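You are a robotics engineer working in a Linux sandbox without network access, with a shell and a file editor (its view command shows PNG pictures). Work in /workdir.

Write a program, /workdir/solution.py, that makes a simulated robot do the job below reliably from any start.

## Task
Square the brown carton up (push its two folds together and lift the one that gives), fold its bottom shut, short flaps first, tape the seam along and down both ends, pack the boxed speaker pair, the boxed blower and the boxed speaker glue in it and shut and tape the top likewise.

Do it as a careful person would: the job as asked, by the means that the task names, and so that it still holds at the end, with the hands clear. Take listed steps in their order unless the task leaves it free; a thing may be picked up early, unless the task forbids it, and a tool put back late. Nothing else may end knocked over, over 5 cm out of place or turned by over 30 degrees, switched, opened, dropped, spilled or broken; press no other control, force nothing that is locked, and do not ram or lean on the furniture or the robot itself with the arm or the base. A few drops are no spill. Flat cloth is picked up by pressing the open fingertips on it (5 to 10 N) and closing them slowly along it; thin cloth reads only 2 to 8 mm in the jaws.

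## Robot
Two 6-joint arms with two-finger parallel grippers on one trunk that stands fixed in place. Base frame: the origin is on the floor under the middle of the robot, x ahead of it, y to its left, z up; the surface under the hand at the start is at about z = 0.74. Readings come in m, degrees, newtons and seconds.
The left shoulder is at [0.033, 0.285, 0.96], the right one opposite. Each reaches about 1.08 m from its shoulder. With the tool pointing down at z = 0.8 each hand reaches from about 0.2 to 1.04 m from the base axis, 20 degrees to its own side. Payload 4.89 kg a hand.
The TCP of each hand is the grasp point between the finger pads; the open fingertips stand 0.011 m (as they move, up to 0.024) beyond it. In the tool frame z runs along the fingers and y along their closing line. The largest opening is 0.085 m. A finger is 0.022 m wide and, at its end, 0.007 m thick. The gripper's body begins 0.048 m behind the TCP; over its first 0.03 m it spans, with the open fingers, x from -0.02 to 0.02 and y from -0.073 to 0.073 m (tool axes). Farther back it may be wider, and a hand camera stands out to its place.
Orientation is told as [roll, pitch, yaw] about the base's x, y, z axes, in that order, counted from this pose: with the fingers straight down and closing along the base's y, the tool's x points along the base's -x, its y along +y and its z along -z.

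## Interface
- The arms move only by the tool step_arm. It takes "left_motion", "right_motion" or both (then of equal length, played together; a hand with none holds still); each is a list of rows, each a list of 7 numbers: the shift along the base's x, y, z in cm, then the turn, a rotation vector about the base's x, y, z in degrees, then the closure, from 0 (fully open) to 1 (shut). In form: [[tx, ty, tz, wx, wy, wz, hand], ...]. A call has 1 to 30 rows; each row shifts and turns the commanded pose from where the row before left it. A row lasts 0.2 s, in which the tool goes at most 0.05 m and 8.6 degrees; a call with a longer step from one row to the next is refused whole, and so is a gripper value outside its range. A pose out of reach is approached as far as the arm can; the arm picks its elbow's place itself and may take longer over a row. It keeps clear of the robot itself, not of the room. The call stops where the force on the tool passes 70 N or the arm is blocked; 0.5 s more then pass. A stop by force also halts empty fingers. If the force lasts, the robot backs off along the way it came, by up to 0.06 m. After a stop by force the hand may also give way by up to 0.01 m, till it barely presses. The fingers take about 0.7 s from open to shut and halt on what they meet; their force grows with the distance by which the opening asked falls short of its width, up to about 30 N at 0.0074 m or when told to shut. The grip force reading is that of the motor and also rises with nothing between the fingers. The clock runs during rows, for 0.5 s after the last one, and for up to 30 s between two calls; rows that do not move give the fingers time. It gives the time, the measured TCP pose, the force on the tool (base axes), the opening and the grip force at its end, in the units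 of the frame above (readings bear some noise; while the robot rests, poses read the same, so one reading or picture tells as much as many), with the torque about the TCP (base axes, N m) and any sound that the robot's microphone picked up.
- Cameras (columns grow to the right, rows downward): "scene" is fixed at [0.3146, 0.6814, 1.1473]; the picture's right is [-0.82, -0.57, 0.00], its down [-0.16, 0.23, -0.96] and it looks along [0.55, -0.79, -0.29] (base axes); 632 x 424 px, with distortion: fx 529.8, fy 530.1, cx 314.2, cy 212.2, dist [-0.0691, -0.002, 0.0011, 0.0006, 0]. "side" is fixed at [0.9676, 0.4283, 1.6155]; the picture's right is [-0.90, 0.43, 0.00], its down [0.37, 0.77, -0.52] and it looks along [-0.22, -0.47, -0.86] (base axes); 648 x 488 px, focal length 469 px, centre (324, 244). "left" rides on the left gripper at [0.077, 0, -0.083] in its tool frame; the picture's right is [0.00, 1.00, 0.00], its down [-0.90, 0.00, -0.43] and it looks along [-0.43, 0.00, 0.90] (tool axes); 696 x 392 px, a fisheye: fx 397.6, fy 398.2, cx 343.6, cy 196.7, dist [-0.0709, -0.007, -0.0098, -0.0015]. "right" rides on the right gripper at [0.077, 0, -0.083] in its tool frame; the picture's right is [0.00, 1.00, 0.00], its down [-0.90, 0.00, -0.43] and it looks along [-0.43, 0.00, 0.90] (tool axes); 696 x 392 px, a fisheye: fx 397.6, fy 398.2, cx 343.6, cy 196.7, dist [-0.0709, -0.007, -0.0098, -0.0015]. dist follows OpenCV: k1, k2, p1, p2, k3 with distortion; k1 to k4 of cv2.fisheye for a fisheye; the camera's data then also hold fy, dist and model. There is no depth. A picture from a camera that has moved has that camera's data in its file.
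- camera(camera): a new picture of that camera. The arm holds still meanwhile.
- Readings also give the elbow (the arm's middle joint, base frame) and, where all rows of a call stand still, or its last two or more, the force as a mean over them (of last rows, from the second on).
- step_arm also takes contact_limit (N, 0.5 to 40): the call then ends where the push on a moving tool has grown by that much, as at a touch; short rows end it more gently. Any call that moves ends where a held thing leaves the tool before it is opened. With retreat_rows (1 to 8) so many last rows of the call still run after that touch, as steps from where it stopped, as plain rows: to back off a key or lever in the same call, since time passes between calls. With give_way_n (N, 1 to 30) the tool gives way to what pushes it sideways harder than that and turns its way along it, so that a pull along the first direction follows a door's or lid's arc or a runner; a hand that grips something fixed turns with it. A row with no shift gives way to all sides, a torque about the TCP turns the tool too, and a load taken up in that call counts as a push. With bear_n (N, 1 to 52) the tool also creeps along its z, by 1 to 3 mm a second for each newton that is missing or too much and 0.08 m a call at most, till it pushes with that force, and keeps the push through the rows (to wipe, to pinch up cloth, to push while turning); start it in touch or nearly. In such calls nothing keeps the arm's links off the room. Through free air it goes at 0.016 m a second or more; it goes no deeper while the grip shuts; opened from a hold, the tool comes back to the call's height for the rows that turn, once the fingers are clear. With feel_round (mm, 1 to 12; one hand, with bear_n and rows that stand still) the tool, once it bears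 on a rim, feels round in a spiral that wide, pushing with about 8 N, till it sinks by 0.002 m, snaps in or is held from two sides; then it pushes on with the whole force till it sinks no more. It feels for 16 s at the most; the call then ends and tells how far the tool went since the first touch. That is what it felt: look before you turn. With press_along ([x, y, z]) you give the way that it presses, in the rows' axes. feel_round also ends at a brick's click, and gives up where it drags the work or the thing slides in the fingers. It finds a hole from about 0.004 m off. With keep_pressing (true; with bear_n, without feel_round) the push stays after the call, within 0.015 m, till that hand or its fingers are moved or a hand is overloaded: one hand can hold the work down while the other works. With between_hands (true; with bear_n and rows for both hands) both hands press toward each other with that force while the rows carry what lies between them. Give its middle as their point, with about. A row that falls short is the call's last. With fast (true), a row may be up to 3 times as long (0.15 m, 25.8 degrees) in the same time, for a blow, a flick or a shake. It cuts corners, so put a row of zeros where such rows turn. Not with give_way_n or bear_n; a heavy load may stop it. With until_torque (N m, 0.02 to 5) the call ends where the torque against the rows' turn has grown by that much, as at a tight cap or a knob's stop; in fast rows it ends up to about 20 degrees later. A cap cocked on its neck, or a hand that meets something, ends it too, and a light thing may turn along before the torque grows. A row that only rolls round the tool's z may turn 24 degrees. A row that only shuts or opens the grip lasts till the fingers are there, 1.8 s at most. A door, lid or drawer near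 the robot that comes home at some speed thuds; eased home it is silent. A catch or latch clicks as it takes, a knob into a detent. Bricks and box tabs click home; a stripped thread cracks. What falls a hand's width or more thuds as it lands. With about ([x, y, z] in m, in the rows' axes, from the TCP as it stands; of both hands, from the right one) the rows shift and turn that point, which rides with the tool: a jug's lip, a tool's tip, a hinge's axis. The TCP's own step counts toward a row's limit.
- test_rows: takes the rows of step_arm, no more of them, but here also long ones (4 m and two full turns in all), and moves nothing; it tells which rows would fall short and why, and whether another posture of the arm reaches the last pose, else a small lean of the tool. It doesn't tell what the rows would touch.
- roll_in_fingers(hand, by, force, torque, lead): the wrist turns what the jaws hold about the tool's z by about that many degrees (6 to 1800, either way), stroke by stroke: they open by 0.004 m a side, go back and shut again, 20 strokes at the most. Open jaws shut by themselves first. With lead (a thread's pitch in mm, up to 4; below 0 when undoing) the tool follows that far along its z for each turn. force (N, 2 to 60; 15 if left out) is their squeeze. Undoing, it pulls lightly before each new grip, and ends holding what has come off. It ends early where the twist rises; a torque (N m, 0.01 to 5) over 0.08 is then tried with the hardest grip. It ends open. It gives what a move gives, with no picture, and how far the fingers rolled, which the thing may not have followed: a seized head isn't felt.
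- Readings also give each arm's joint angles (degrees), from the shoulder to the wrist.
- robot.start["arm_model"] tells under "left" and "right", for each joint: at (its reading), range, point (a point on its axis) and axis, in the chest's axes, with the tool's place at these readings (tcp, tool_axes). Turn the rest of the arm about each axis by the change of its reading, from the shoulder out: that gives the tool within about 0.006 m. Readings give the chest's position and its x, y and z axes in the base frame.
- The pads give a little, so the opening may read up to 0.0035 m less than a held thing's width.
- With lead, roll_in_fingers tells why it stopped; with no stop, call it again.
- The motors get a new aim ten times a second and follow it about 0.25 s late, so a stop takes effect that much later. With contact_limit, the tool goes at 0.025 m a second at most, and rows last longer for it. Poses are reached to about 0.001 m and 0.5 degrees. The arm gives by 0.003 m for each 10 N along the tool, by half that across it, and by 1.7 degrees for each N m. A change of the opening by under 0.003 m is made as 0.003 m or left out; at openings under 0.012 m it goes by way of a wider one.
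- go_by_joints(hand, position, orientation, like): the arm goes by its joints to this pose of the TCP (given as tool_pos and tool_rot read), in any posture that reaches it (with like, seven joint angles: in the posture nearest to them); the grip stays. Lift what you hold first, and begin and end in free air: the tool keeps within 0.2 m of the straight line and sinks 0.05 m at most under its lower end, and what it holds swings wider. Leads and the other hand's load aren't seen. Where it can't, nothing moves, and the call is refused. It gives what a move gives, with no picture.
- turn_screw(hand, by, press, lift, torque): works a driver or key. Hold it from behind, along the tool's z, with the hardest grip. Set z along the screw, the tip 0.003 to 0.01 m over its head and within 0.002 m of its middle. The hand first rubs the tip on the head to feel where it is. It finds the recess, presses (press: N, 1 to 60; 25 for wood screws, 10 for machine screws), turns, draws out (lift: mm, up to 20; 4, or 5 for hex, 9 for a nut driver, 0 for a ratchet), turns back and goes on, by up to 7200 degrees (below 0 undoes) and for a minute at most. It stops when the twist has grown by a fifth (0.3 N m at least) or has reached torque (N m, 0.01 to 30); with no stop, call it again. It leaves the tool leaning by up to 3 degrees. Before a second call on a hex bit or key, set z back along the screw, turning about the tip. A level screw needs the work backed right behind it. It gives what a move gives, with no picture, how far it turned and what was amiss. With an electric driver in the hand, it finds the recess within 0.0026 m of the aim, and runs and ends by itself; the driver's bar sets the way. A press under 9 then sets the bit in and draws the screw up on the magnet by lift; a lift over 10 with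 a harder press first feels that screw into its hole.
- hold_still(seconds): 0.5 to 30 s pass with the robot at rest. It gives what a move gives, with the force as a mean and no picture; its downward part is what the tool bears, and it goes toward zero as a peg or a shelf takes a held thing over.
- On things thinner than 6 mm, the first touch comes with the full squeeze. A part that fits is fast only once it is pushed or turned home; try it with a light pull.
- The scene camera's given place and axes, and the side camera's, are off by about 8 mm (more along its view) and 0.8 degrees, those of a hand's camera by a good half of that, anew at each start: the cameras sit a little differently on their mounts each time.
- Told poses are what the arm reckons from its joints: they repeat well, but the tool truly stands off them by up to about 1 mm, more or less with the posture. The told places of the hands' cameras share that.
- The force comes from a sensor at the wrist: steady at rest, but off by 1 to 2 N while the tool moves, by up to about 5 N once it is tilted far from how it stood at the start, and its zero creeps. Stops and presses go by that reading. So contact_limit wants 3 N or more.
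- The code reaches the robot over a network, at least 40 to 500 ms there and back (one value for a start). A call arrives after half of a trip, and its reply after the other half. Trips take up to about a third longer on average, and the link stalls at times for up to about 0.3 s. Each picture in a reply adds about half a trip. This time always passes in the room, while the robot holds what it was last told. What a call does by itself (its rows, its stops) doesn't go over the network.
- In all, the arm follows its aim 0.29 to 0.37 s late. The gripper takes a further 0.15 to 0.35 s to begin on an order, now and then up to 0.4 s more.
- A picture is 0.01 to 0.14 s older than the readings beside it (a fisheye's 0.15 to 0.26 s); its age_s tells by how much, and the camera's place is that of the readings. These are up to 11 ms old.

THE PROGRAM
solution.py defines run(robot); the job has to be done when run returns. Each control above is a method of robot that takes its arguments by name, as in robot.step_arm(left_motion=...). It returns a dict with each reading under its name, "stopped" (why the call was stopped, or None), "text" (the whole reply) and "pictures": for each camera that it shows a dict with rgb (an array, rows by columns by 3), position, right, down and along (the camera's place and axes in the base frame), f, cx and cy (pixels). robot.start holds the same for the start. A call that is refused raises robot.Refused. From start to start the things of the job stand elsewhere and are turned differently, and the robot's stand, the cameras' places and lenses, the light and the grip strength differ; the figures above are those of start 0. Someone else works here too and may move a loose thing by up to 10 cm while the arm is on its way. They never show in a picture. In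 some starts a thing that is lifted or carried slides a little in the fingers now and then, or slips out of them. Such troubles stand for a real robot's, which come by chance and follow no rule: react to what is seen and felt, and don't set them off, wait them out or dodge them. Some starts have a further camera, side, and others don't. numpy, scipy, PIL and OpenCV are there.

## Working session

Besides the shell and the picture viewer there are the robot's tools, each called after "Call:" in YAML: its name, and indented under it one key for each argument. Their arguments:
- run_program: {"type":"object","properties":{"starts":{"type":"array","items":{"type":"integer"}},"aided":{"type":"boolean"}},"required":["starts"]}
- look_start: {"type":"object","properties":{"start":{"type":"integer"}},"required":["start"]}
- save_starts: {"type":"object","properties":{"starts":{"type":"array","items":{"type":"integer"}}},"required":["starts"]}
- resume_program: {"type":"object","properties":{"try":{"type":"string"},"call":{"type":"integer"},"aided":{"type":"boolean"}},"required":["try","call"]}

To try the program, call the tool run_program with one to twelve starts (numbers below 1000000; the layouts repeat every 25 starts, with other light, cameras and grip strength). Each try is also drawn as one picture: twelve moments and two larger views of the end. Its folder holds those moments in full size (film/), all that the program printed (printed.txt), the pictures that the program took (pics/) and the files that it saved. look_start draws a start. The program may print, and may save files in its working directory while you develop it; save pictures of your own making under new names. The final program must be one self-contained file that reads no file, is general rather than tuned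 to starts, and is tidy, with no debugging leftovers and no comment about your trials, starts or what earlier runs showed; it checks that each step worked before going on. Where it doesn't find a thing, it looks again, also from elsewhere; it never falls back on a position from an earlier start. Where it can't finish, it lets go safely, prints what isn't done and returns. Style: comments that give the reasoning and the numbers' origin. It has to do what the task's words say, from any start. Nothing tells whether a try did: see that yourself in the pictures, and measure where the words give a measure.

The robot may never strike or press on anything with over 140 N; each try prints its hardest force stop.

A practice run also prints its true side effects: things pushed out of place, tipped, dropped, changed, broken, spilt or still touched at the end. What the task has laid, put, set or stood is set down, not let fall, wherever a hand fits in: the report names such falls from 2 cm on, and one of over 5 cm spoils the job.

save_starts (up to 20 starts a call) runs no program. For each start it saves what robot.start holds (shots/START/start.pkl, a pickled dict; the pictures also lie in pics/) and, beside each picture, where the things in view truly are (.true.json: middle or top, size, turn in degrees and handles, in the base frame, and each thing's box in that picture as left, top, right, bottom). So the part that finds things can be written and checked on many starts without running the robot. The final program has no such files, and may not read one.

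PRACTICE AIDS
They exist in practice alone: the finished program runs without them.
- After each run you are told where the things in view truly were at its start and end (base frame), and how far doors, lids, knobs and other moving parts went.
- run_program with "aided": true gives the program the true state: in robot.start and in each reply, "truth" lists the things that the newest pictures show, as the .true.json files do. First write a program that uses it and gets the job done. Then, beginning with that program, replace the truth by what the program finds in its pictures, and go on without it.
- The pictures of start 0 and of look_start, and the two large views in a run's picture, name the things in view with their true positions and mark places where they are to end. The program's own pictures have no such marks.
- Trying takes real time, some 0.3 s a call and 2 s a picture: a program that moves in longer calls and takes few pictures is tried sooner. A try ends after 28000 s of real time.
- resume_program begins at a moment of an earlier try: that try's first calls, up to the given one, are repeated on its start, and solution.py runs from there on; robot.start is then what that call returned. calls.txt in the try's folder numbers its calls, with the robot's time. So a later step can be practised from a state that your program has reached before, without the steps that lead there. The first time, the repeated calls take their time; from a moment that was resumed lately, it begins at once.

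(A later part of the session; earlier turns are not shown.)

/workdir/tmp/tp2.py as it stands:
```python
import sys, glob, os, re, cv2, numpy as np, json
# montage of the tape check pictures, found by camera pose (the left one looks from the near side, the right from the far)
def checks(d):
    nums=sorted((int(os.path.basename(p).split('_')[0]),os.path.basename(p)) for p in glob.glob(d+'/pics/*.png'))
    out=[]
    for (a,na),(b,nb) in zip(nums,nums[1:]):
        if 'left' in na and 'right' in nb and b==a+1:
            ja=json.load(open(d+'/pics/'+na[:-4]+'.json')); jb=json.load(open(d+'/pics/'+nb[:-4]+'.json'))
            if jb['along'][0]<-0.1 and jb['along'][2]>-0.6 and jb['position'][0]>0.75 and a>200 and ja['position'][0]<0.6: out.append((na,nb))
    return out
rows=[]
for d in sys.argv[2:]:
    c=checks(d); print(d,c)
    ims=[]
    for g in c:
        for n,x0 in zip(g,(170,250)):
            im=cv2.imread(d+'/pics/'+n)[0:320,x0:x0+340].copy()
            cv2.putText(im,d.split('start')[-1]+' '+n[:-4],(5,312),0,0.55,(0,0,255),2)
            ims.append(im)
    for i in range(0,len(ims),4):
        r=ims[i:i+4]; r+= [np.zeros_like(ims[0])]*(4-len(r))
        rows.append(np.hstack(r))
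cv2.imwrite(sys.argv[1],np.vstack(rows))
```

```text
truly, parts that move: brown carton back bottom flap turns from 90 (shut) to 0 (open) degrees: 0 at the start, -1.5 to 90.5 on the way, 90 at the end; brown carton right bottom flap turns from 90 (shut) to 0 (open) degrees: -0 at the start, -0 to 98.8 on the way, 89.7 at the end; brown carton front bottom flap turns from 90 (shut) to 0 (open) degrees: 0 at the start, -1.5 to 90.3 on the way, 90 at the end; brown carton left bottom flap turns from 90 (shut) to 0 (open) degrees: 0 at the start, 0 to 168.4 on the way, 89.7 at the end; brown carton back wall turns from 90 (shut) to 0 (open) degrees: 178 at the start, 45 to 178 on the way, 92.6 at the end; brown carton right wall turns from 90 (shut) to 0 (open) degrees: 2 at the start, 2 to 135 on the way, 87.4 at the end; brown carton left wall turns from 90 (shut) to 0 (open) degrees: 2 at the start, 2 to 135 on the way, 87.4 at the end; brown carton back top flap turns from 90 (shut) to 0 (open) degrees: 0 at the start, 0 to 90.4 on the way, 90.3 at the end
Trouble: the tape has parted too soon

start 128: the program ran to its end; ended at 1095 s after 551 calls; force stops 0; side effects: none; picture: runs/090_start128/film.png
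truly, at the start (base frame, m): brown carton middle [0.795, -0.225, 0.742], turned -90.0 degrees; boxed speaker pair middle [0.978, -0.008, 0.755], turned 20.0 degrees; brown carton inside top [0.75, -0.225, 0.818], turned -90.0 degrees; boxed blower middle [0.757, 0.099, 0.755], turned 148.0 degrees; boxed speaker glue middle [0.656, -0.025, 0.758], turned 168.0 degrees; brown carton front bottom flap middle [0.706, -0.225, 0.742], turned to 0.0 degrees (shut 90.0, open 0.0); brown carton left bottom flap middle [0.71, -0.19, 0.748], turned to 0.0 degrees (shut 90.0, open 0.0); brown carton back bottom flap middle [0.706, -0.375, 0.751], turned to 0.0 degrees (shut 90.0, open 0.0); brown carton right bottom flap middle [0.71, -0.41, 0.744], turned to -0.0 degrees (shut 90.0, open 0.0); brown carton left wall middle [0.795, -0.19, 0.748], turned to 2.0 degrees (shut 90.0, open 0.0); brown carton back wall middle [0.795, -0.375, 0.751], turned to 178.0 degrees (shut 90.0, open 0.0); brown carton right wall middle [0.795, -0.41, 0.744], turned to 2.0 degrees (shut 90.0, open 0.0)
truly, at the end (base frame, m): brown carton middle [0.665, -0.135, 0.792], turned 157.0 degrees; boxed speaker pair middle [0.711, -0.07, 0.762], turned -23.0 degrees; brown carton inside top [0.695, -0.065, 0.748], turned 157.0 degrees; boxed blower middle [0.697, -0.063, 0.792], turned 157.0 degrees; boxed speaker glue middle [0.761, -0.092, 0.795], turned 157.0 degrees; brown carton right top flap middle [0.625, -0.033, 0.839], turned to 90.0 degrees (shut 90.0, open 0.0); brown carton right wall middle [0.589, -0.02, 0.792], turned to 87.5 degrees (shut 90.0, open 0.0); brown carton back top flap middle [0.704, -0.027, 0.843], turned to 90.3 degrees (shut 90.0, open 0.0); brown carton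 front top flap middle [0.68, -0.1, 0.843], turned to 90.1 degrees (shut 90.0, open 0.0); brown carton back wall middle [0.719, 0.008, 0.792], turned to 92.5 degrees (shut 90.0, open 0.0); brown carton right bottom flap middle [0.625, -0.033, 0.745], turned to 89.7 degrees (shut 90.0, open 0.0); brown carton left top flap middle [0.759, -0.094, 0.839], turned to 90.0 degrees (shut 90.0, open 0.0); brown carton back bottom flap middle [0.704, -0.027, 0.742], turned to 90.0 degrees (shut 90.0, open 0.0); brown carton front bottom flap middle [0.68, -0.1, 0.742], turned to 90.0 degrees (shut 90.0, open 0.0); brown carton left wall middle [0.795, -0.107, 0.792], turned to 87.5 degrees (shut 90.0, open 0.0); brown carton left bottom flap middle [0.759, -0.094, 0.745], turned to 89.7 degrees (shut 90.0, open 0.0)
truly, parts that move: brown carton front bottom flap turns from 90 (shut) to 0 (open) degrees: 0 at the start, -0.9 to 90.3 on the way, 90 at the end; brown carton left bottom flap turns from 90 (shut) to 0 (open) degrees: 0 at the start, -0.1 to 161.8 on the way, 89.7 at the end; brown carton back bottom flap turns from 90 (shut) to 0 (open) degrees: 0 at the start, -0.6 to 90.4 on the way, 90 at the end; brown carton right bottom flap turns from 90 (shut) to 0 (open) degrees: -0 at the start, -0.4 to 100.6 on the way, 89.7 at the end; brown carton left wall turns from 90 (shut) to 0 (open) degrees: 2 at the start, 2 to 135 on the way, 87.5 at the end; brown carton back wall turns from 90 (shut) to 0 (open) degrees: 178 at the start, 45 to 178 on the way, 92.5 at the end; brown carton right wall turns from 90 (shut) to 0 (open) degrees: 2 at the start, 2 to 135 on the way, 87.5 at the end; brown carton right top flap turns from 90 (shut) to 0 (open) degrees: -0 at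 the start, -0 to 160.4 on the way, 90 at the end

start 129: the program ran to its end; ended at 1063 s after 568 calls; force stops 0; side effects: none; picture: runs/090_start129/film.png
truly, at the start (base frame, m): brown carton middle [0.806, -0.216, 0.742], turned -83.0 degrees; boxed speaker pair middle [1.026, 0.138, 0.755], turned 150.0 degrees; brown carton inside top [0.762, -0.221, 0.818], turned -83.0 degrees; boxed blower middle [0.768, 0.18, 0.755], turned 77.0 degrees; boxed speaker glue middle [0.717, 0.066, 0.758], turned 135.0 degrees; brown carton back bottom flap middle [0.735, -0.375, 0.751], turned to 0.0 degrees (shut 90.0, open 0.0); brown carton right bottom flap middle [0.743, -0.409, 0.744], turned to -0.0 degrees (shut 90.0, open 0.0); brown carton front bottom flap middle [0.718, -0.226, 0.742], turned to 0.0 degrees (shut 90.0, open 0.0); brown carton back wall middle [0.823, -0.365, 0.751], turned to 178.0 degrees (shut 90.0, open 0.0); brown carton left bottom flap middle [0.718, -0.191, 0.748], turned to 0.0 degrees (shut 90.0, open 0.0); brown carton right wall middle [0.827, -0.4, 0.744], turned to 2.0 degrees (shut 90.0, open 0.0); brown carton left wall middle [0.802, -0.181, 0.748], turned to 2.0 degrees (shut 90.0, open 0.0); brown carton back top flap middle [0.911, -0.354, 0.751], turned to 0.0 degrees (shut 90.0, open 0.0); brown carton right top flap middle [0.912, -0.39, 0.744], turned to -0.0 degrees (shut 90.0, open 0.0); brown carton front top flap middle [0.894, -0.206, 0.742], turned to 0.0 degrees (shut 90.0, open 0.0); brown carton left top flap middle [0.886, -0.171, 0.748], turned to 0.0 degrees (shut 90.0, open 0.0)
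truly, at the end (base frame, m): brown carton middle [0.704, -0.136, 0.792], turned 156.0 degrees; boxed speaker pair middle [0.751, -0.07, 0.762], turned 157.0 degrees; brown carton inside top [0.734, -0.065, 0.748], turned 156.0 degrees; boxed blower middle [0.734, -0.064, 0.792], turned 157.0 degrees; boxed speaker glue middle [0.801, -0.092, 0.795], turned 157.0 degrees; brown carton right top flap middle [0.665, -0.033, 0.839], turned to 90.0 degrees (shut 90.0, open 0.0); brown carton right wall middle [0.629, -0.019, 0.792], turned to 87.4 degrees (shut 90.0, open 0.0); brown carton back top flap middle [0.744, -0.027, 0.843], turned to 90.3 degrees (shut 90.0, open 0.0); brown carton front top flap middle [0.719, -0.101, 0.843], turned to 90.1 degrees (shut 90.0, open 0.0); brown carton back wall middle [0.759, 0.008, 0.792], turned to 92.6 degrees (shut 90.0, open 0.0); brown carton right bottom flap middle [0.665, -0.033, 0.745], turned to 89.7 degrees (shut 90.0, open 0.0); brown carton left top flap middle [0.798, -0.095, 0.839], turned to 90.0 degrees (shut 90.0, open 0.0); brown carton back bottom flap middle [0.744, -0.027, 0.742], turned to 90.0 degrees (shut 90.0, open 0.0); brown carton front bottom flap middle [0.719, -0.101, 0.742], turned to 90.0 degrees (shut 90.0, open 0.0); brown carton left wall middle [0.834, -0.108, 0.792], turned to 87.4 degrees (shut 90.0, open 0.0); brown carton left bottom flap middle [0.798, -0.095, 0.745], turned to 89.7 degrees (shut 90.0, open 0.0)
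truly, parts that move: brown carton back bottom flap turns from 90 (shut) to 0 (open) degrees: 0 at the start, 0 to 90.3 on the way, 90 at the end; brown carton right bottom flap turns from 90 (shut) to 0 (open) degrees: -0 at the start, -0 to 100.8 on the way, 89.7 at the end; brown carton front bottom flap turns from 90 (shut) to 0 (open) degrees: 0 at the start, 0 to 90.3 on the way, 90 at the end; brown carton back wall turns from 90 (shut) to 0 (open) degrees: 178 at the start, 45 to 178 on the way, 92.6 at the end; brown carton left bottom flap turns from 90 (shut) to 0 (open) degrees: 0 at the start, 0 to 159.9 on the way, 89.7 at the end; brown carton right wall turns from 90 (shut) to 0 (open) degrees: 2 at the start, 2 to 135 on the way, 87.4 at the end; brown carton left wall turns from 90 (shut) to 0 (open) degrees: 2 at the start, 2 to 135 on the way, 87.4 at the end; brown carton back top flap turns from 90 (shut) to 0 (open) degrees: 0 at the start, 0 to 90.3 on the way, 90.3 at the end
Trouble: the thing to slide is not under the finger

start 130: the program ran to its end; ended at 995 s after 562 calls; force stops 0; side effects: none; picture: runs/090_start130/film.png
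truly, at the start (base frame, m): brown carton middle [0.724, -0.176, 0.742], turned -83.0 degrees; boxed speaker pair middle [0.994, 0.118, 0.755], turned 122.0 degrees; brown carton inside top [0.679, -0.181, 0.818], turned -83.0 degrees; boxed blower middle [0.868, 0.057, 0.755], turned -34.0 degrees; boxed speaker glue middle [0.736, 0.01, 0.758], turned -73.0 degrees; brown carton back bottom flap middle [0.652, -0.335, 0.751], turned to 0.0 degrees (shut 90.0, open 0.0); brown carton back wall middle [0.741, -0.325, 0.751], turned to 178.0 degrees (shut 90.0, open 0.0); brown carton front bottom flap middle [0.635, -0.186, 0.742], turned to 0.0 degrees (shut 90.0, open 0.0); brown carton left bottom flap middle [0.635, -0.151, 0.748], turned to 0.0 degrees (shut 90.0, open 0.0); brown carton back top flap middle [0.829, -0.315, 0.751], turned to 0.0 degrees (shut 90.0, open 0.0); brown carton left wall middle [0.72, -0.141, 0.748], turned to 2.0 degrees (shut 90.0, open 0.0); brown carton front top flap middle [0.812, -0.166, 0.742], turned to 0.0 degrees (shut 90.0, open 0.0); brown carton left top flap middle [0.804, -0.132, 0.748], turned to 0.0 degrees (shut 90.0, open 0.0)
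truly, at the end (base frame, m): brown carton middle [0.673, -0.14, 0.792], turned 156.0 degrees; boxed speaker pair middle [0.715, -0.075, 0.762], turned 156.0 degrees; brown carton inside top [0.703, -0.07, 0.748], turned 156.0 degrees; boxed blower middle [0.701, -0.069, 0.792], turned -24.0 degrees; boxed speaker glue middle [0.769, -0.099, 0.795], turned -113.0 degrees; brown carton right top flap middle [0.634, -0.037, 0.837], turned to 93.0 degrees (shut 90.0, open 0.0); brown carton right wall middle [0.598, -0.023, 0.792], turned to 87.5 degrees (shut 90.0, open 0.0); brown carton back top flap middle [0.713, -0.032, 0.843], turned to 90.3 degrees (shut 90.0, open 0.0); brown carton front top flap middle [0.688, -0.105, 0.843], turned to 90.3 degrees (shut 90.0, open 0.0); brown carton back wall middle [0.728, 0.003, 0.792], turned to 92.5 degrees (shut 90.0, open 0.0); brown carton left top flap middle [0.767, -0.099, 0.839], turned to 90.0 degrees (shut 90.0, open 0.0); brown carton back bottom flap middle [0.713, -0.032, 0.742], turned to 90.0 degrees (shut 90.0, open 0.0); brown carton front bottom flap middle [0.688, -0.105, 0.742], turned to 90.0 degrees (shut 90.0, open 0.0); brown carton left wall middle [0.803, -0.113, 0.792], turned to 87.5 degrees (shut 90.0, open 0.0); brown carton left bottom flap middle [0.767, -0.099, 0.745], turned to 89.7 degrees (shut 90.0, open 0.0)
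truly, parts that move: brown carton back bottom flap turns from 90 (shut) to 0 (open) degrees: 0 at the start, -0.3 to 90.5 on the way, 90 at the end; brown carton back wall turns from 90 (shut) to 0 (open) degrees: 178 at the start, 45 to 178 on the way, 92.5 at the end; brown carton front bottom flap turns from 90 (shut) to 0 (open) degrees: 0 at the start, 0 to 90.3 on the way, 90 at the end; brown carton left bottom flap turns from 90 (shut) to 0 (open) degrees: 0 at the start, -0.2 to 167.6 on the way, 89.7 at the end; brown carton back top flap turns from 90 (shut) to 0 (open) degrees: 0 at the start, 0 to 90.4 on the way, 90.3 at the end; brown carton left wall turns from 90 (shut) to 0 (open) degrees: 2 at the start, 2 to 135 on the way, 87.5 at the end; brown carton front top flap turns from 90 (shut) to 0 (open) degrees: 0 at the start, 0 to 90.4 on the way, 90.3 at the end; brown carton left top flap turns from 90 (shut) to 0 (open) degrees: 0 at the start, 0 to 97.5 on the way, 90 at the end
Trouble: the thing to slide is not under the finger
Trouble: the tape has parted too soon

start 131: the program ran to its end; ended at 1232 s after 639 calls; force stops 0; side effects: none; picture: runs/090_start131/film.png
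truly, at the start (base frame, m): brown carton middle [0.838, -0.063, 0.742], turned -123.0 degrees; boxed speaker pair middle [0.959, 0.26, 0.755], turned -25.0 degrees; brown carton inside top [0.801, -0.039, 0.818], turned -123.0 degrees; boxed blower middle [0.812, 0.277, 0.755], turned -161.0 degrees; boxed speaker glue middle [0.801, 0.18, 0.758], turned 104.0 degrees; brown carton right bottom flap middle [0.666, -0.172, 0.744], turned to -0.0 degrees (shut 90.0, open 0.0); brown carton back bottom flap middle [0.682, -0.14, 0.751], turned to 0.0 degrees (shut 90.0, open 0.0); brown carton right wall middle [0.737, -0.219, 0.744], turned to 2.0 degrees (shut 90.0, open 0.0); brown carton back wall middle [0.756, -0.189, 0.751], turned to 178.0 degrees (shut 90.0, open 0.0); brown carton left bottom flap middle [0.786, 0.012, 0.748], turned to 0.0 degrees (shut 90.0, open 0.0); brown carton right top flap middle [0.808, -0.265, 0.744], turned to -0.0 degrees (shut 90.0, open 0.0); brown carton front bottom flap middle [0.764, -0.015, 0.742], turned to 0.0 degrees (shut 90.0, open 0.0); brown carton back top flap middle [0.831, -0.238, 0.751], turned to 0.0 degrees (shut 90.0, open 0.0)
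truly, at the end (base frame, m): brown carton middle [0.665, -0.135, 0.792], turned 158.0 degrees; boxed speaker pair middle [0.711, -0.072, 0.762], turned -23.0 degrees; brown carton inside top [0.695, -0.064, 0.748], turned 158.0 degrees; boxed blower middle [0.696, -0.065, 0.792], turned 158.0 degrees; boxed speaker glue middle [0.762, -0.092, 0.795], turned 68.0 degrees; brown carton right top flap middle [0.624, -0.034, 0.839], turned to 90.0 degrees (shut 90.0, open 0.0); brown carton right wall middle [0.588, -0.021, 0.792], turned to 87.5 degrees (shut 90.0, open 0.0); brown carton back top flap middle [0.704, -0.026, 0.843], turned to 90.3 degrees (shut 90.0, open 0.0); brown carton front top flap middle [0.68, -0.1, 0.843], turned to 90.1 degrees (shut 90.0, open 0.0); brown carton back wall middle [0.718, 0.009, 0.792], turned to 92.5 degrees (shut 90.0, open 0.0); brown carton right bottom flap middle [0.624, -0.034, 0.745], turned to 89.7 degrees (shut 90.0, open 0.0); brown carton left top flap middle [0.759, -0.093, 0.839], turned to 90.0 degrees (shut 90.0, open 0.0); brown carton back bottom flap middle [0.704, -0.026, 0.742], turned to 90.0 degrees (shut 90.0, open 0.0); brown carton front bottom flap middle [0.68, -0.1, 0.742], turned to 90.0 degrees (shut 90.0, open 0.0); brown carton left wall middle [0.795, -0.106, 0.792], turned to 87.5 degrees (shut 90.0, open 0.0); brown carton left bottom flap middle [0.759, -0.093, 0.745], turned to 89.7 degrees (shut 90.0, open 0.0)
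truly, parts that move: brown carton right bottom flap turns from 90 (shut) to 0 (open) degrees: -0 at the start, -0 to 100.4 on the way, 89.7 at the end; brown carton back bottom flap turns from 90 (shut) to 0 (open) degrees: 0 at the start, -0.9 to 90.3 on the way, 90 at the end; brown carton right wall turns from 90 (shut) to 0 (open) degrees: 2 at the start, 2 to 135 on the way, 87.5 at the end; brown carton back wall turns from 90 (shut) to 0 (open) degrees: 178 at the start, 45 to 178 on the way, 92.5 at the end; brown carton left bottom flap turns from 90 (shut) to 0 (open) degrees: 0 at the start, 0 to 161.6 on the way, 89.7 at the end; brown carton right top flap turns from 90 (shut) to 0 (open) degrees: -0 at the start, -0 to 160.3 on the way, 90 at the end; brown carton front bottom flap turns from 90 (shut) to 0 (open) degrees: 0 at the start, -1.5 to 90.3 on the way, 90 at the end; brown carton back top flap turns from 90 (shut) to 0 (open) degrees: 0 at the start, 0 to 90.3 on the way, 90.3 at the end
Trouble: what the right hand held has slipped out
Trouble: what the right hand held has slipped out
No tape yet on the seam and the near end and the far end
```

```bash
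cd /workdir; python tmp/tp2.py tmp/m1.png runs/090_start12[2-6] ; python tmp/tp2.py tmp/m2.png runs/090_start12[7-9] runs/090_start13[01]; cmp solution.py runs/090_start131/solution.py && echo same
```

```text
runs/090_start122 [('337_left.png', '338_right.png'), ('614_left.png', '615_right.png')]
runs/090_start123 [('329_left.png', '330_right.png'), ('439_left.png', '440_right.png'), ('754_left.png', '755_right.png')]
runs/090_start124 [('335_left.png', '336_right.png'), ('588_left.png', '589_right.png'), ('687_left.png', '688_right.png')]
runs/090_start125 [('323_left.png', '324_right.png'), ('590_left.png', '591_right.png')]
runs/090_start126 [('318_left.png', '319_right.png'), ('424_left.png', '425_right.png'), ('665_left.png', '666_right.png'), ('770_left.png', '771_right.png')]
runs/090_start127 [('326_left.png', '327_right.png'), ('614_left.png', '615_right.png')]
runs/090_start128 [('332_left.png', '333_right.png'), ('605_left.png', '606_right.png')]
runs/090_start129 [('350_left.png', '351_right.png'), ('623_left.png', '624_right.png')]
runs/090_start130 [('348_left.png', '349_right.png'), ('615_left.png', '616_right.png')]
runs/090_start131 [('360_left.png', '361_right.png'), ('594_left.png', '595_right.png'), ('696_left.png', '697_right.png')]
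same
```

View /workdir/tmp/m1.png

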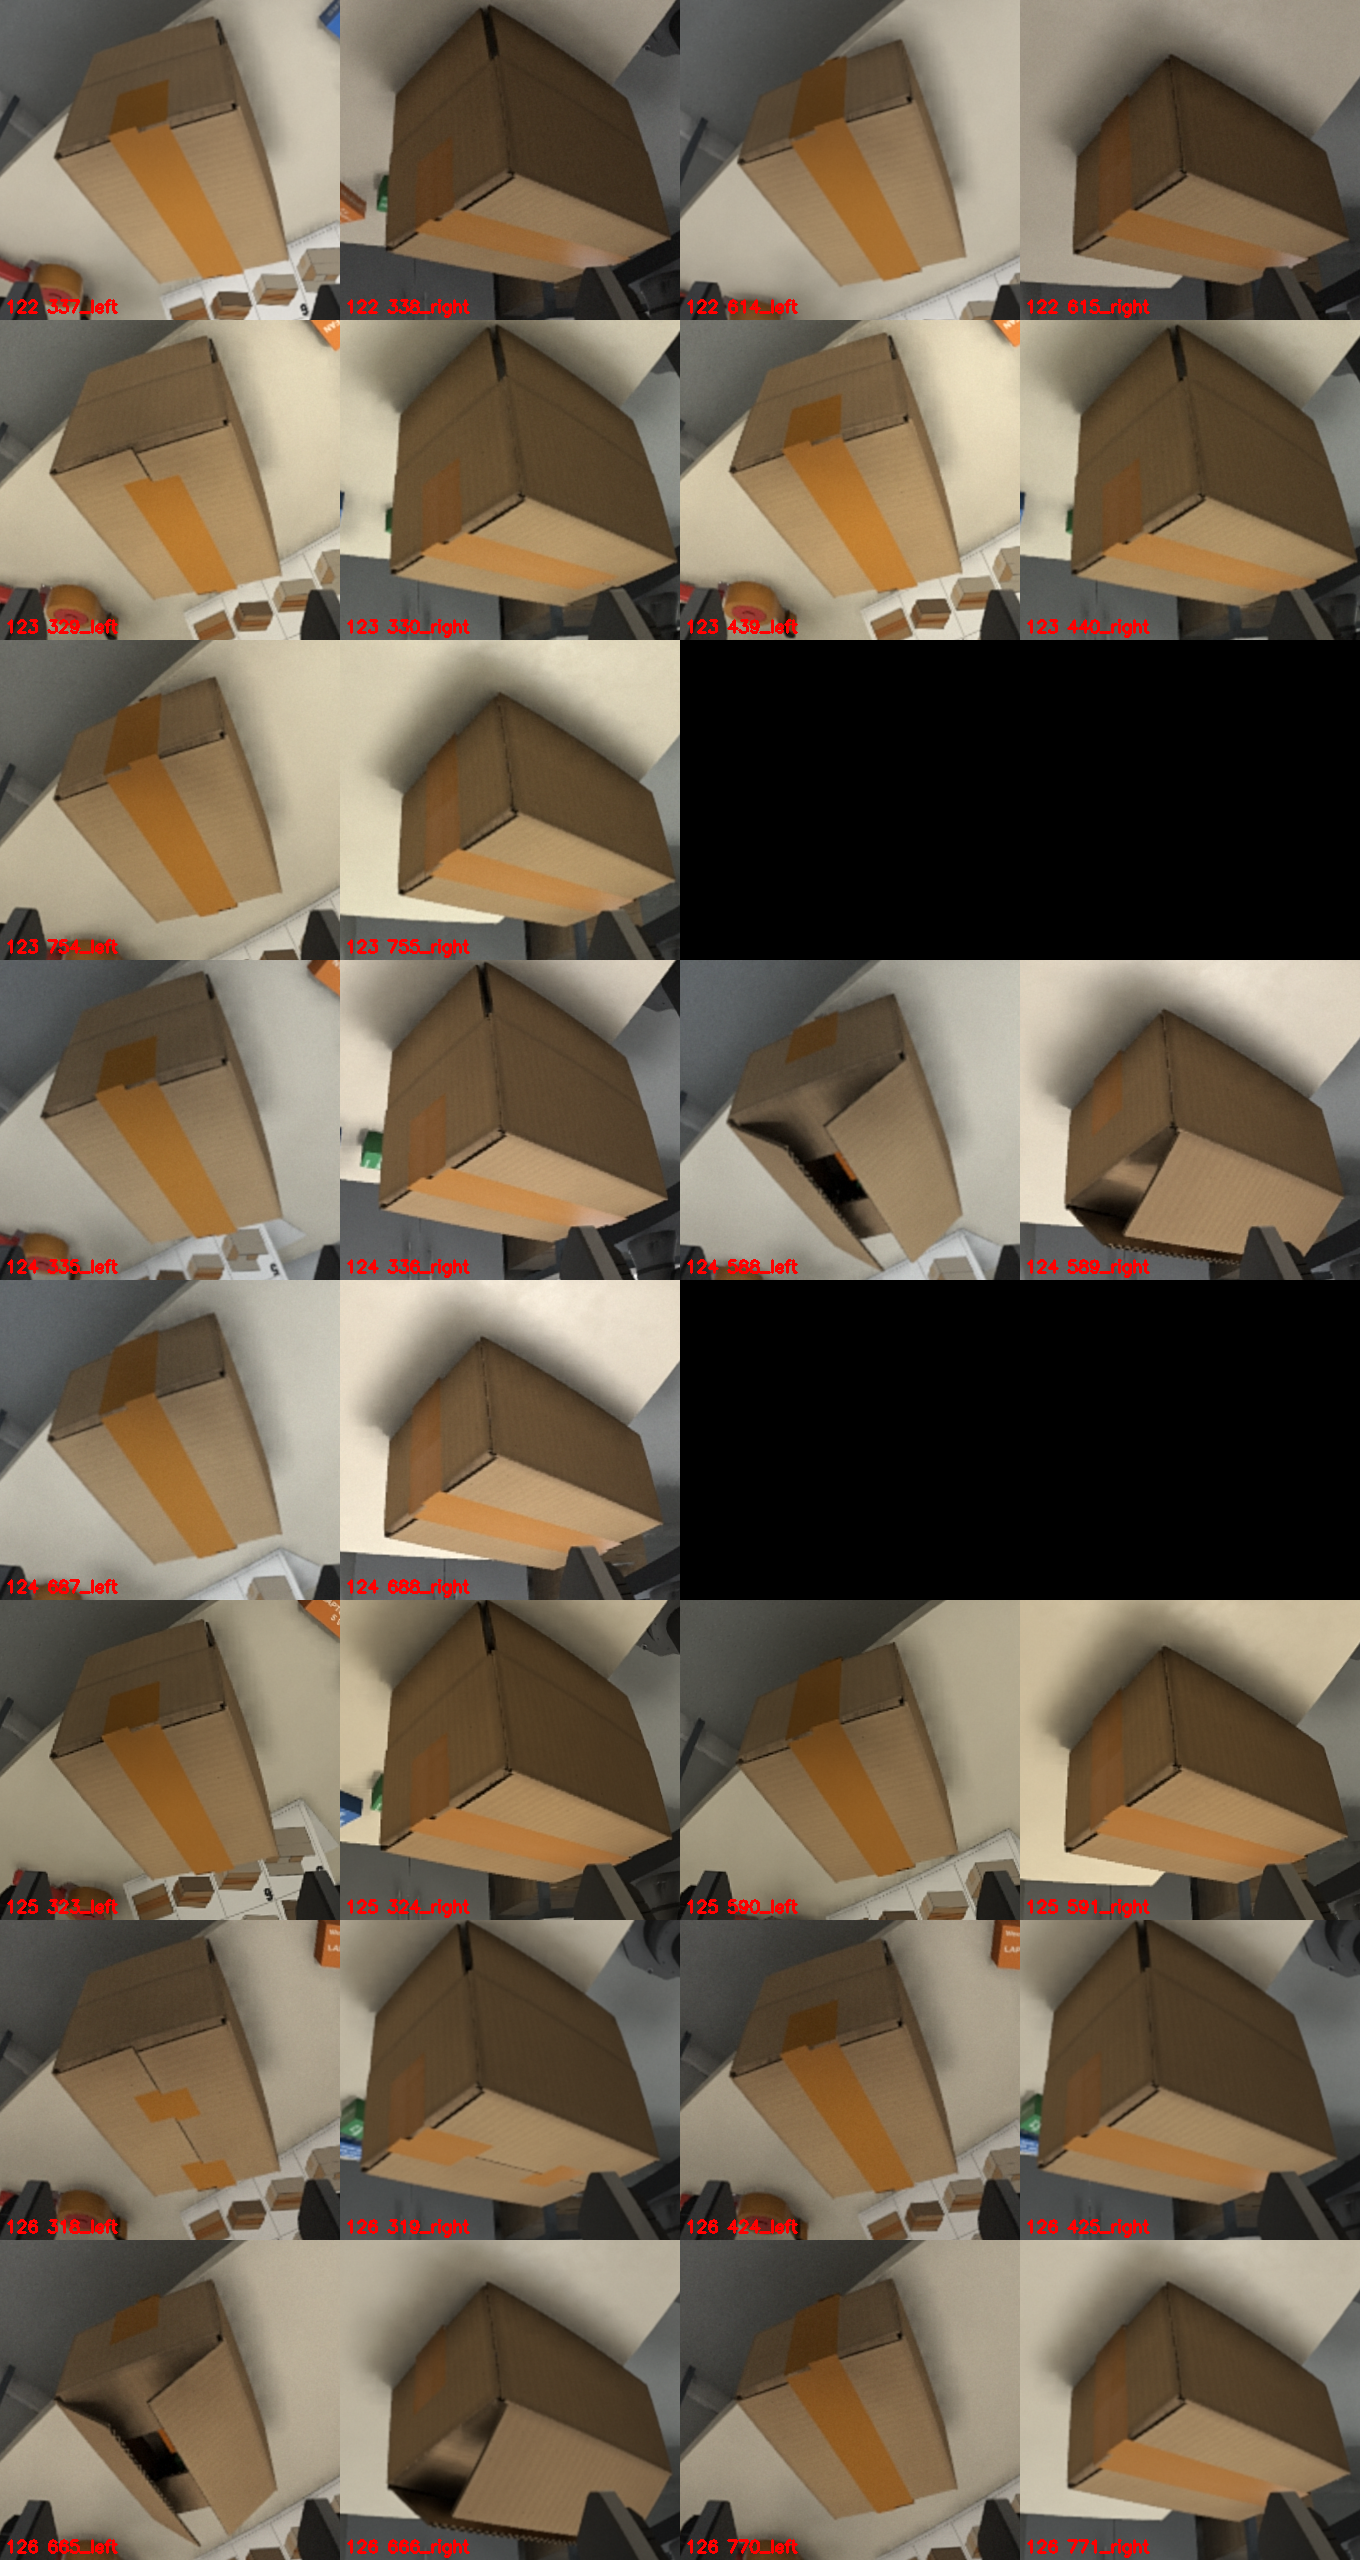

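View /workdir/tmp/m2.png

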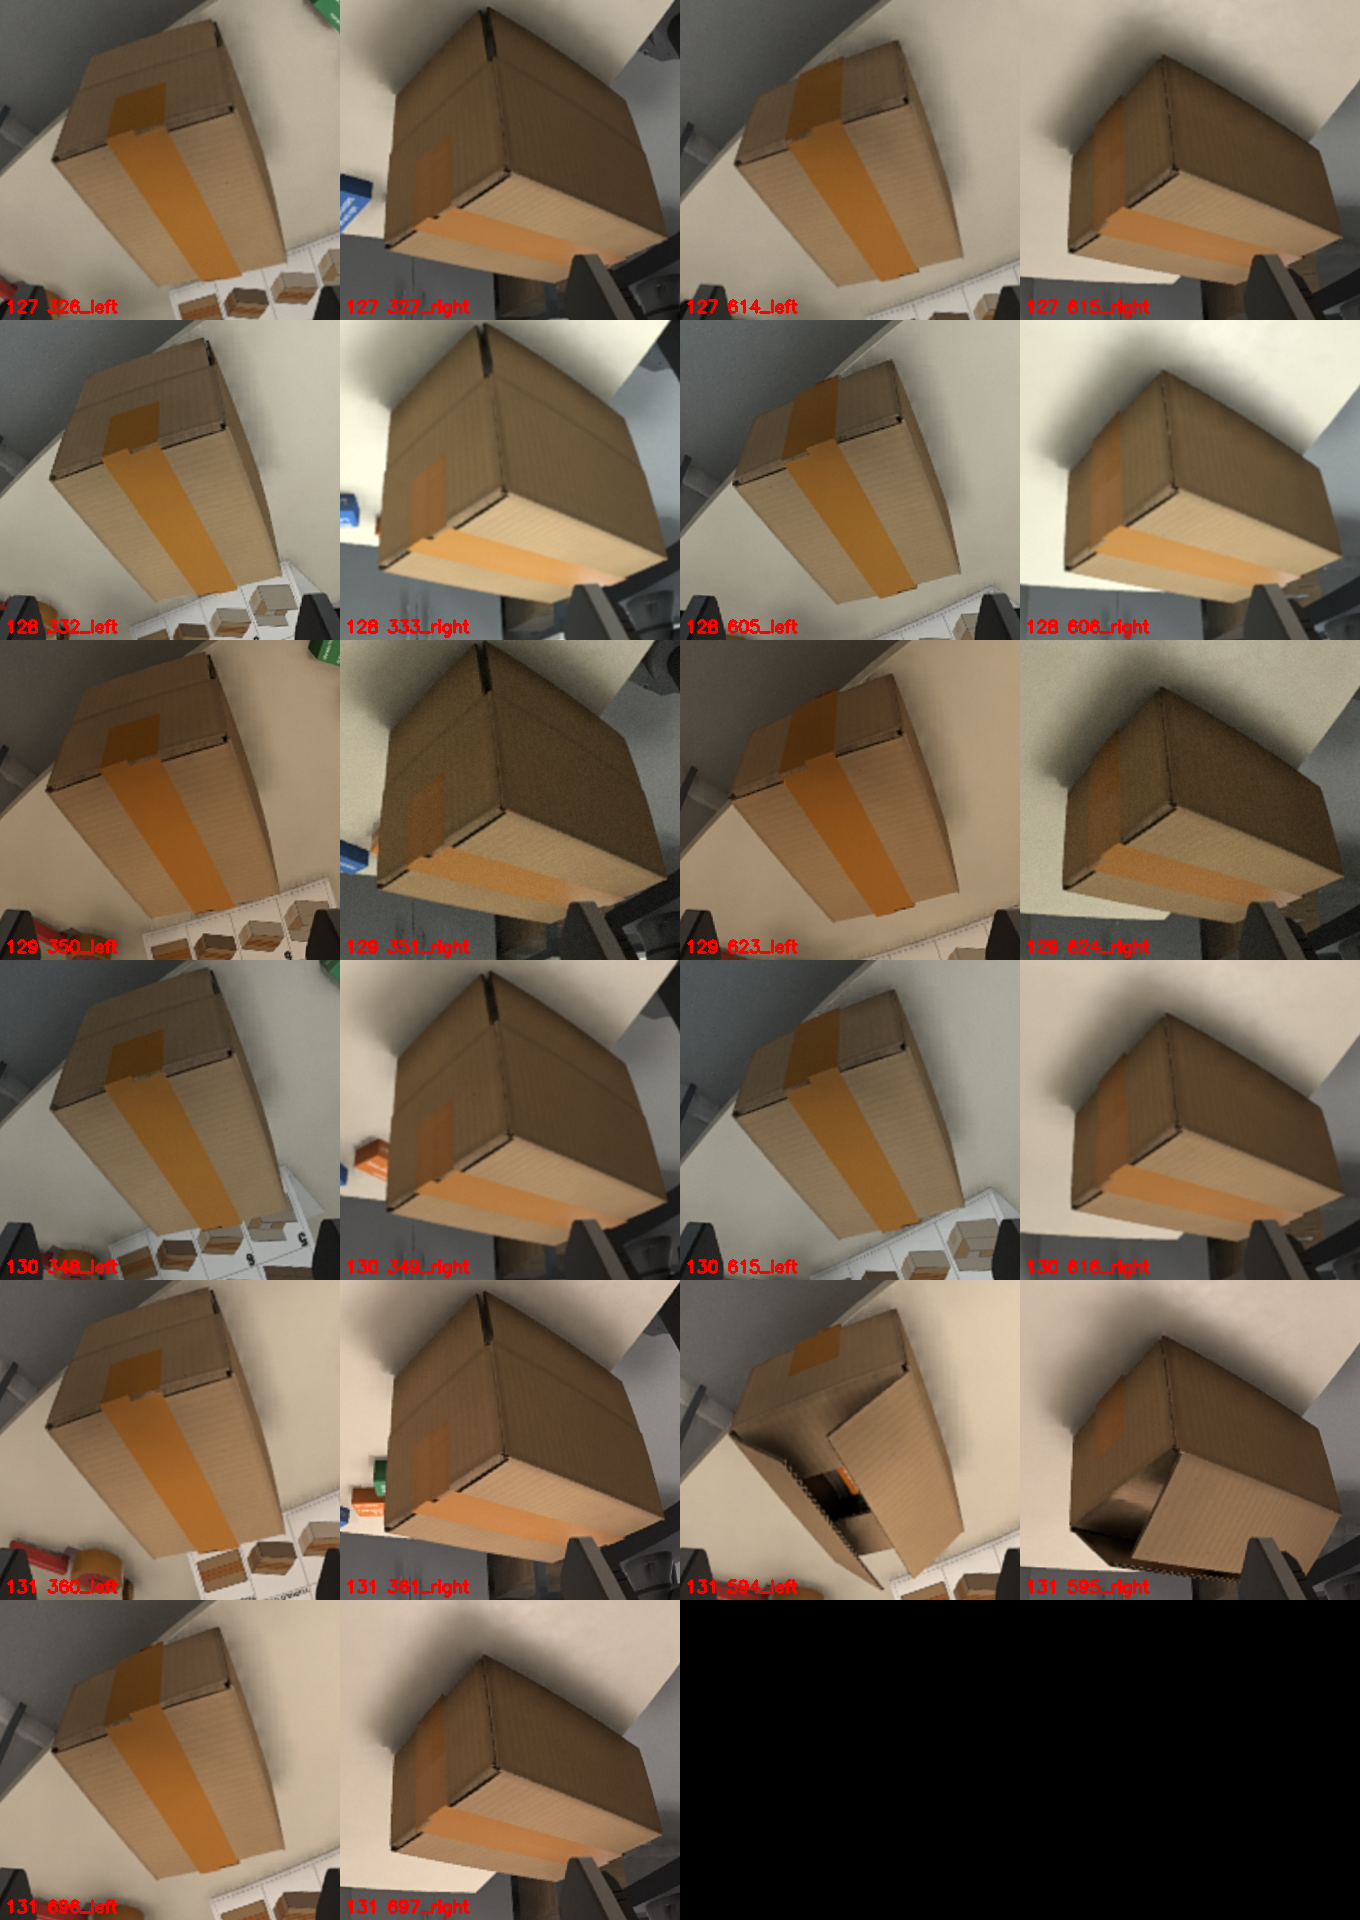

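Call:
run_program:
  starts: [132,133,134,135,136,137,138,139,140,141,142,143]

```text
start 132: the program ran to its end; ended at 1041 s after 538 calls; force stops 0; side effects: none; picture: runs/091_start132/film.png
truly, at the start (base frame, m): brown carton middle [0.866, -0.131, 0.742], turned -110.0 degrees; boxed speaker pair middle [0.934, 0.086, 0.755], turned -71.0 degrees; brown carton inside top [0.824, -0.115, 0.818], turned -110.0 degrees; boxed blower middle [0.823, 0.25, 0.755], turned -127.0 degrees; boxed speaker glue middle [1.086, 0.201, 0.758], turned 176.0 degrees; brown carton back bottom flap middle [0.731, -0.241, 0.751], turned to 0.0 degrees (shut 90.0, open 0.0); brown carton right bottom flap middle [0.722, -0.275, 0.744], turned to -0.0 degrees (shut 90.0, open 0.0); brown carton right wall middle [0.802, -0.305, 0.744], turned to 2.0 degrees (shut 90.0, open 0.0); brown carton back wall middle [0.814, -0.272, 0.751], turned to 178.0 degrees (shut 90.0, open 0.0); brown carton front bottom flap middle [0.783, -0.1, 0.742], turned to 0.0 degrees (shut 90.0, open 0.0); brown carton right top flap middle [0.882, -0.334, 0.744], turned to -0.0 degrees (shut 90.0, open 0.0); brown carton left bottom flap middle [0.799, -0.069, 0.748], turned to 0.0 degrees (shut 90.0, open 0.0); brown carton back top flap middle [0.898, -0.302, 0.751], turned to 0.0 degrees (shut 90.0, open 0.0)
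truly, at the end (base frame, m): brown carton middle [0.718, -0.138, 0.792], turned 157.0 degrees; boxed speaker pair middle [0.762, -0.075, 0.762], turned -23.0 degrees; brown carton inside top [0.748, -0.068, 0.748], turned 157.0 degrees; boxed blower middle [0.748, -0.069, 0.792], turned 158.0 degrees; boxed speaker glue middle [0.813, -0.095, 0.795], turned 157.0 degrees; brown carton right top flap middle [0.678, -0.036, 0.839], turned to 90.5 degrees (shut 90.0, open 0.0); brown carton back top flap middle [0.757, -0.03, 0.843], turned to 90.3 degrees (shut 90.0, open 0.0); brown carton right wall middle [0.642, -0.023, 0.792], turned to 87.5 degrees (shut 90.0, open 0.0); brown carton front top flap middle [0.733, -0.103, 0.843], turned to 90.2 degrees (shut 90.0, open 0.0); brown carton back wall middle [0.772, 0.005, 0.792], turned to 92.5 degrees (shut 90.0, open 0.0); brown carton right bottom flap middle [0.678, -0.036, 0.745], turned to 89.7 degrees (shut 90.0, open 0.0); brown carton left top flap middle [0.812, -0.097, 0.839], turned to 90.0 degrees (shut 90.0, open 0.0); brown carton back bottom flap middle [0.757, -0.03, 0.742], turned to 90.0 degrees (shut 90.0, open 0.0); brown carton front bottom flap middle [0.733, -0.103, 0.742], turned to 90.0 degrees (shut 90.0, open 0.0); brown carton left wall middle [0.848, -0.11, 0.792], turned to 87.5 degrees (shut 90.0, open 0.0); brown carton left bottom flap middle [0.812, -0.097, 0.745], turned to 89.7 degrees (shut 90.0, open 0.0)
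truly, parts that move: brown carton back bottom flap turns from 90 (shut) to 0 (open) degrees: 0 at the start, -0.8 to 90.5 on the way, 90 at the end; brown carton right bottom flap turns from 90 (shut) to 0 (open) degrees: -0 at the start, -0 to 100.5 on the way, 89.7 at the end; brown carton right wall turns from 90 (shut) to 0 (open) degrees: 2 at the start, 2 to 135 on the way, 87.5 at the end; brown carton back wall turns from 90 (shut) to 0 (open) degrees: 178 at the start, 45 to 178 on the way, 92.5 at the end; brown carton front bottom flap turns from 90 (shut) to 0 (open) degrees: 0 at the start, -1.5 to 90.3 on the way, 90 at the end; brown carton right top flap turns from 90 (shut) to 0 (open) degrees: -0 at the start, -0 to 163.9 on the way, 90.5 at the end; brown carton left bottom flap turns from 90 (shut) to 0 (open) degrees: 0 at the start, 0 to 167.6 on the way, 89.7 at the end; brown carton back top flap turns from 90 (shut) to 0 (open) degrees: 0 at the start, 0 to 90.3 on the way, 90.3 at the end

start 133: the program ran to its end; ended at 1083 s after 587 calls; force stops 0; side effects: none; picture: runs/091_start133/film.png
truly, at the start (base frame, m): brown carton middle [0.771, -0.078, 0.742], turned -86.0 degrees; boxed speaker pair middle [1.045, 0.13, 0.755], turned 149.0 degrees; brown carton inside top [0.726, -0.081, 0.818], turned -86.0 degrees; boxed blower middle [0.877, 0.277, 0.755], turned 63.0 degrees; boxed speaker glue middle [0.913, 0.061, 0.758], turned -64.0 degrees; brown carton back bottom flap middle [0.692, -0.234, 0.751], turned to 0.0 degrees (shut 90.0, open 0.0); brown carton right bottom flap middle [0.698, -0.268, 0.744], turned to -0.0 degrees (shut 90.0, open 0.0); brown carton back wall middle [0.78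, -0.228, 0.751], turned to 178.0 degrees (shut 90.0, open 0.0); brown carton right wall middle [0.783, -0.263, 0.744], turned to 2.0 degrees (shut 90.0, open 0.0); brown carton front bottom flap middle [0.682, -0.084, 0.742], turned to 0.0 degrees (shut 90.0, open 0.0); brown carton left bottom flap middle [0.684, -0.049, 0.748], turned to 0.0 degrees (shut 90.0, open 0.0); brown carton back top flap middle [0.869, -0.222, 0.751], turned to 0.0 degrees (shut 90.0, open 0.0); brown carton right top flap middle [0.867, -0.257, 0.744], turned to -0.0 degrees (shut 90.0, open 0.0); brown carton left wall middle [0.768, -0.043, 0.748], turned to 2.0 degrees (shut 90.0, open 0.0); brown carton front top flap middle [0.859, -0.072, 0.742], turned to 0.0 degrees (shut 90.0, open 0.0); brown carton left top flap middle [0.853, -0.038, 0.748], turned to 0.0 degrees (shut 90.0, open 0.0)
truly, at the end (base frame, m): brown carton middle [0.703, -0.135, 0.792], turned 156.0 degrees; boxed speaker pair middle [0.748, -0.071, 0.762], turned 156.0 degrees; brown carton inside top [0.734, -0.065, 0.748], turned 156.0 degrees; boxed blower middle [0.734, -0.063, 0.792], turned 156.0 degrees; boxed speaker glue middle [0.798, -0.093, 0.795], turned -23.0 degrees; brown carton right top flap middle [0.664, -0.032, 0.839], turned to 90.4 degrees (shut 90.0, open 0.0); brown carton right wall middle [0.628, -0.018, 0.792], turned to 87.5 degrees (shut 90.0, open 0.0); brown carton back top flap middle [0.743, -0.027, 0.843], turned to 90.3 degrees (shut 90.0, open 0.0); brown carton front top flap middle [0.718, -0.1, 0.843], turned to 90.2 degrees (shut 90.0, open 0.0); brown carton back wall middle [0.759, 0.008, 0.792], turned to 92.5 degrees (shut 90.0, open 0.0); brown carton right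 bottom flap middle [0.664, -0.032, 0.745], turned to 89.7 degrees (shut 90.0, open 0.0); brown carton left top flap middle [0.798, -0.094, 0.839], turned to 90.0 degrees (shut 90.0, open 0.0); brown carton back bottom flap middle [0.743, -0.027, 0.742], turned to 90.0 degrees (shut 90.0, open 0.0); brown carton front bottom flap middle [0.718, -0.1, 0.742], turned to 90.0 degrees (shut 90.0, open 0.0); brown carton left wall middle [0.833, -0.108, 0.792], turned to 87.5 degrees (shut 90.0, open 0.0); brown carton left bottom flap middle [0.798, -0.094, 0.745], turned to 89.7 degrees (shut 90.0, open 0.0)
truly, parts that move: brown carton back bottom flap turns from 90 (shut) to 0 (open) degrees: 0 at the start, -1.4 to 90.3 on the way, 90 at the end; brown carton right bottom flap turns from 90 (shut) to 0 (open) degrees: -0 at the start, -0 to 99.2 on the way, 89.7 at the end; brown carton back wall turns from 90 (shut) to 0 (open) degrees: 178 at the start, 45 to 178 on the way, 92.5 at the end; brown carton right wall turns from 90 (shut) to 0 (open) degrees: 2 at the start, 2 to 135 on the way, 87.5 at the end; brown carton front bottom flap turns from 90 (shut) to 0 (open) degrees: 0 at the start, -1.5 to 90.3 on the way, 90 at the end; brown carton left bottom flap turns from 90 (shut) to 0 (open) degrees: 0 at the start, 0 to 163.9 on the way, 89.7 at the end; brown carton back top flap turns from 90 (shut) to 0 (open) degrees: 0 at the start, -0.1 to 90.3 on the way, 90.3 at the end; brown carton right top flap turns from 90 (shut) to 0 (open) degrees: -0 at the start, -0 to 163.4 on the way, 90.4 at the end
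Trouble: what the left hand held has slipped out
Trouble: what the left hand held has slipped out

start 134: the program ran to its end; ended at 1035 s after 550 calls; force stops 0; side effects: none; picture: runs/091_start134/film.png
truly, at the start (base frame, m): brown carton middle [0.842, -0.074, 0.742], turned -116.0 degrees; boxed speaker pair middle [0.95, 0.233, 0.755], turned -80.0 degrees; brown carton inside top [0.802, -0.055, 0.818], turned -116.0 degrees; boxed blower middle [0.799, 0.193, 0.755], turned -79.0 degrees; boxed speaker glue middle [0.652, 0.038, 0.758], turned -104.0 degrees; brown carton back bottom flap middle [0.696, -0.169, 0.751], turned to 0.0 degrees (shut 90.0, open 0.0); brown carton right bottom flap middle [0.684, -0.202, 0.744], turned to -0.0 degrees (shut 90.0, open 0.0); brown carton back wall middle [0.776, -0.209, 0.751], turned to 178.0 degrees (shut 90.0, open 0.0); brown carton right wall middle [0.76, -0.24, 0.744], turned to 2.0 degrees (shut 90.0, open 0.0); brown carton right top flap middle [0.836, -0.278, 0.744], turned to -0.0 degrees (shut 90.0, open 0.0); brown carton back top flap middle [0.855, -0.248, 0.751], turned to 0.0 degrees (shut 90.0, open 0.0); brown carton front bottom flap middle [0.763, -0.035, 0.742], turned to 0.0 degrees (shut 90.0, open 0.0); brown carton left bottom flap middle [0.782, -0.005, 0.748], turned to 0.0 degrees (shut 90.0, open 0.0); brown carton left wall middle [0.858, -0.043, 0.748], turned to 2.0 degrees (shut 90.0, open 0.0); brown carton front top flap middle [0.922, -0.114, 0.742], turned to 0.0 degrees (shut 90.0, open 0.0); brown carton left top flap middle [0.934, -0.081, 0.748], turned to 0.0 degrees (shut 90.0, open 0.0)
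truly, at the end (base frame, m): brown carton middle [0.669, -0.137, 0.792], turned 156.0 degrees; boxed speaker pair middle [0.715, -0.073, 0.762], turned -24.0 degrees; brown carton inside top [0.701, -0.067, 0.748], turned 156.0 degrees; boxed blower middle [0.702, -0.068, 0.792], turned -24.0 degrees; boxed speaker glue middle [0.766, -0.096, 0.795], turned -114.0 degrees; brown carton right top flap middle [0.631, -0.034, 0.839], turned to 90.7 degrees (shut 90.0, open 0.0); brown carton back top flap middle [0.711, -0.029, 0.843], turned to 90.3 degrees (shut 90.0, open 0.0); brown carton right wall middle [0.596, -0.019, 0.792], turned to 87.6 degrees (shut 90.0, open 0.0); brown carton front top flap middle [0.685, -0.102, 0.843], turned to 90.2 degrees (shut 90.0, open 0.0); brown carton back wall middle [0.726, 0.006, 0.792], turned to 92.4 degrees (shut 90.0, open 0.0); brown carton right bottom flap middle [0.631, -0.034, 0.745], turned to 89.7 degrees (shut 90.0, open 0.0); brown carton left top flap middle [0.764, -0.097, 0.839], turned to 90.0 degrees (shut 90.0, open 0.0); brown carton back bottom flap middle [0.711, -0.029, 0.742], turned to 90.0 degrees (shut 90.0, open 0.0); brown carton front bottom flap middle [0.685, -0.102, 0.742], turned to 90.0 degrees (shut 90.0, open 0.0); brown carton left wall middle [0.8, -0.111, 0.792], turned to 87.6 degrees (shut 90.0, open 0.0); brown carton left bottom flap middle [0.764, -0.097, 0.745], turned to 89.7 degrees (shut 90.0, open 0.0)
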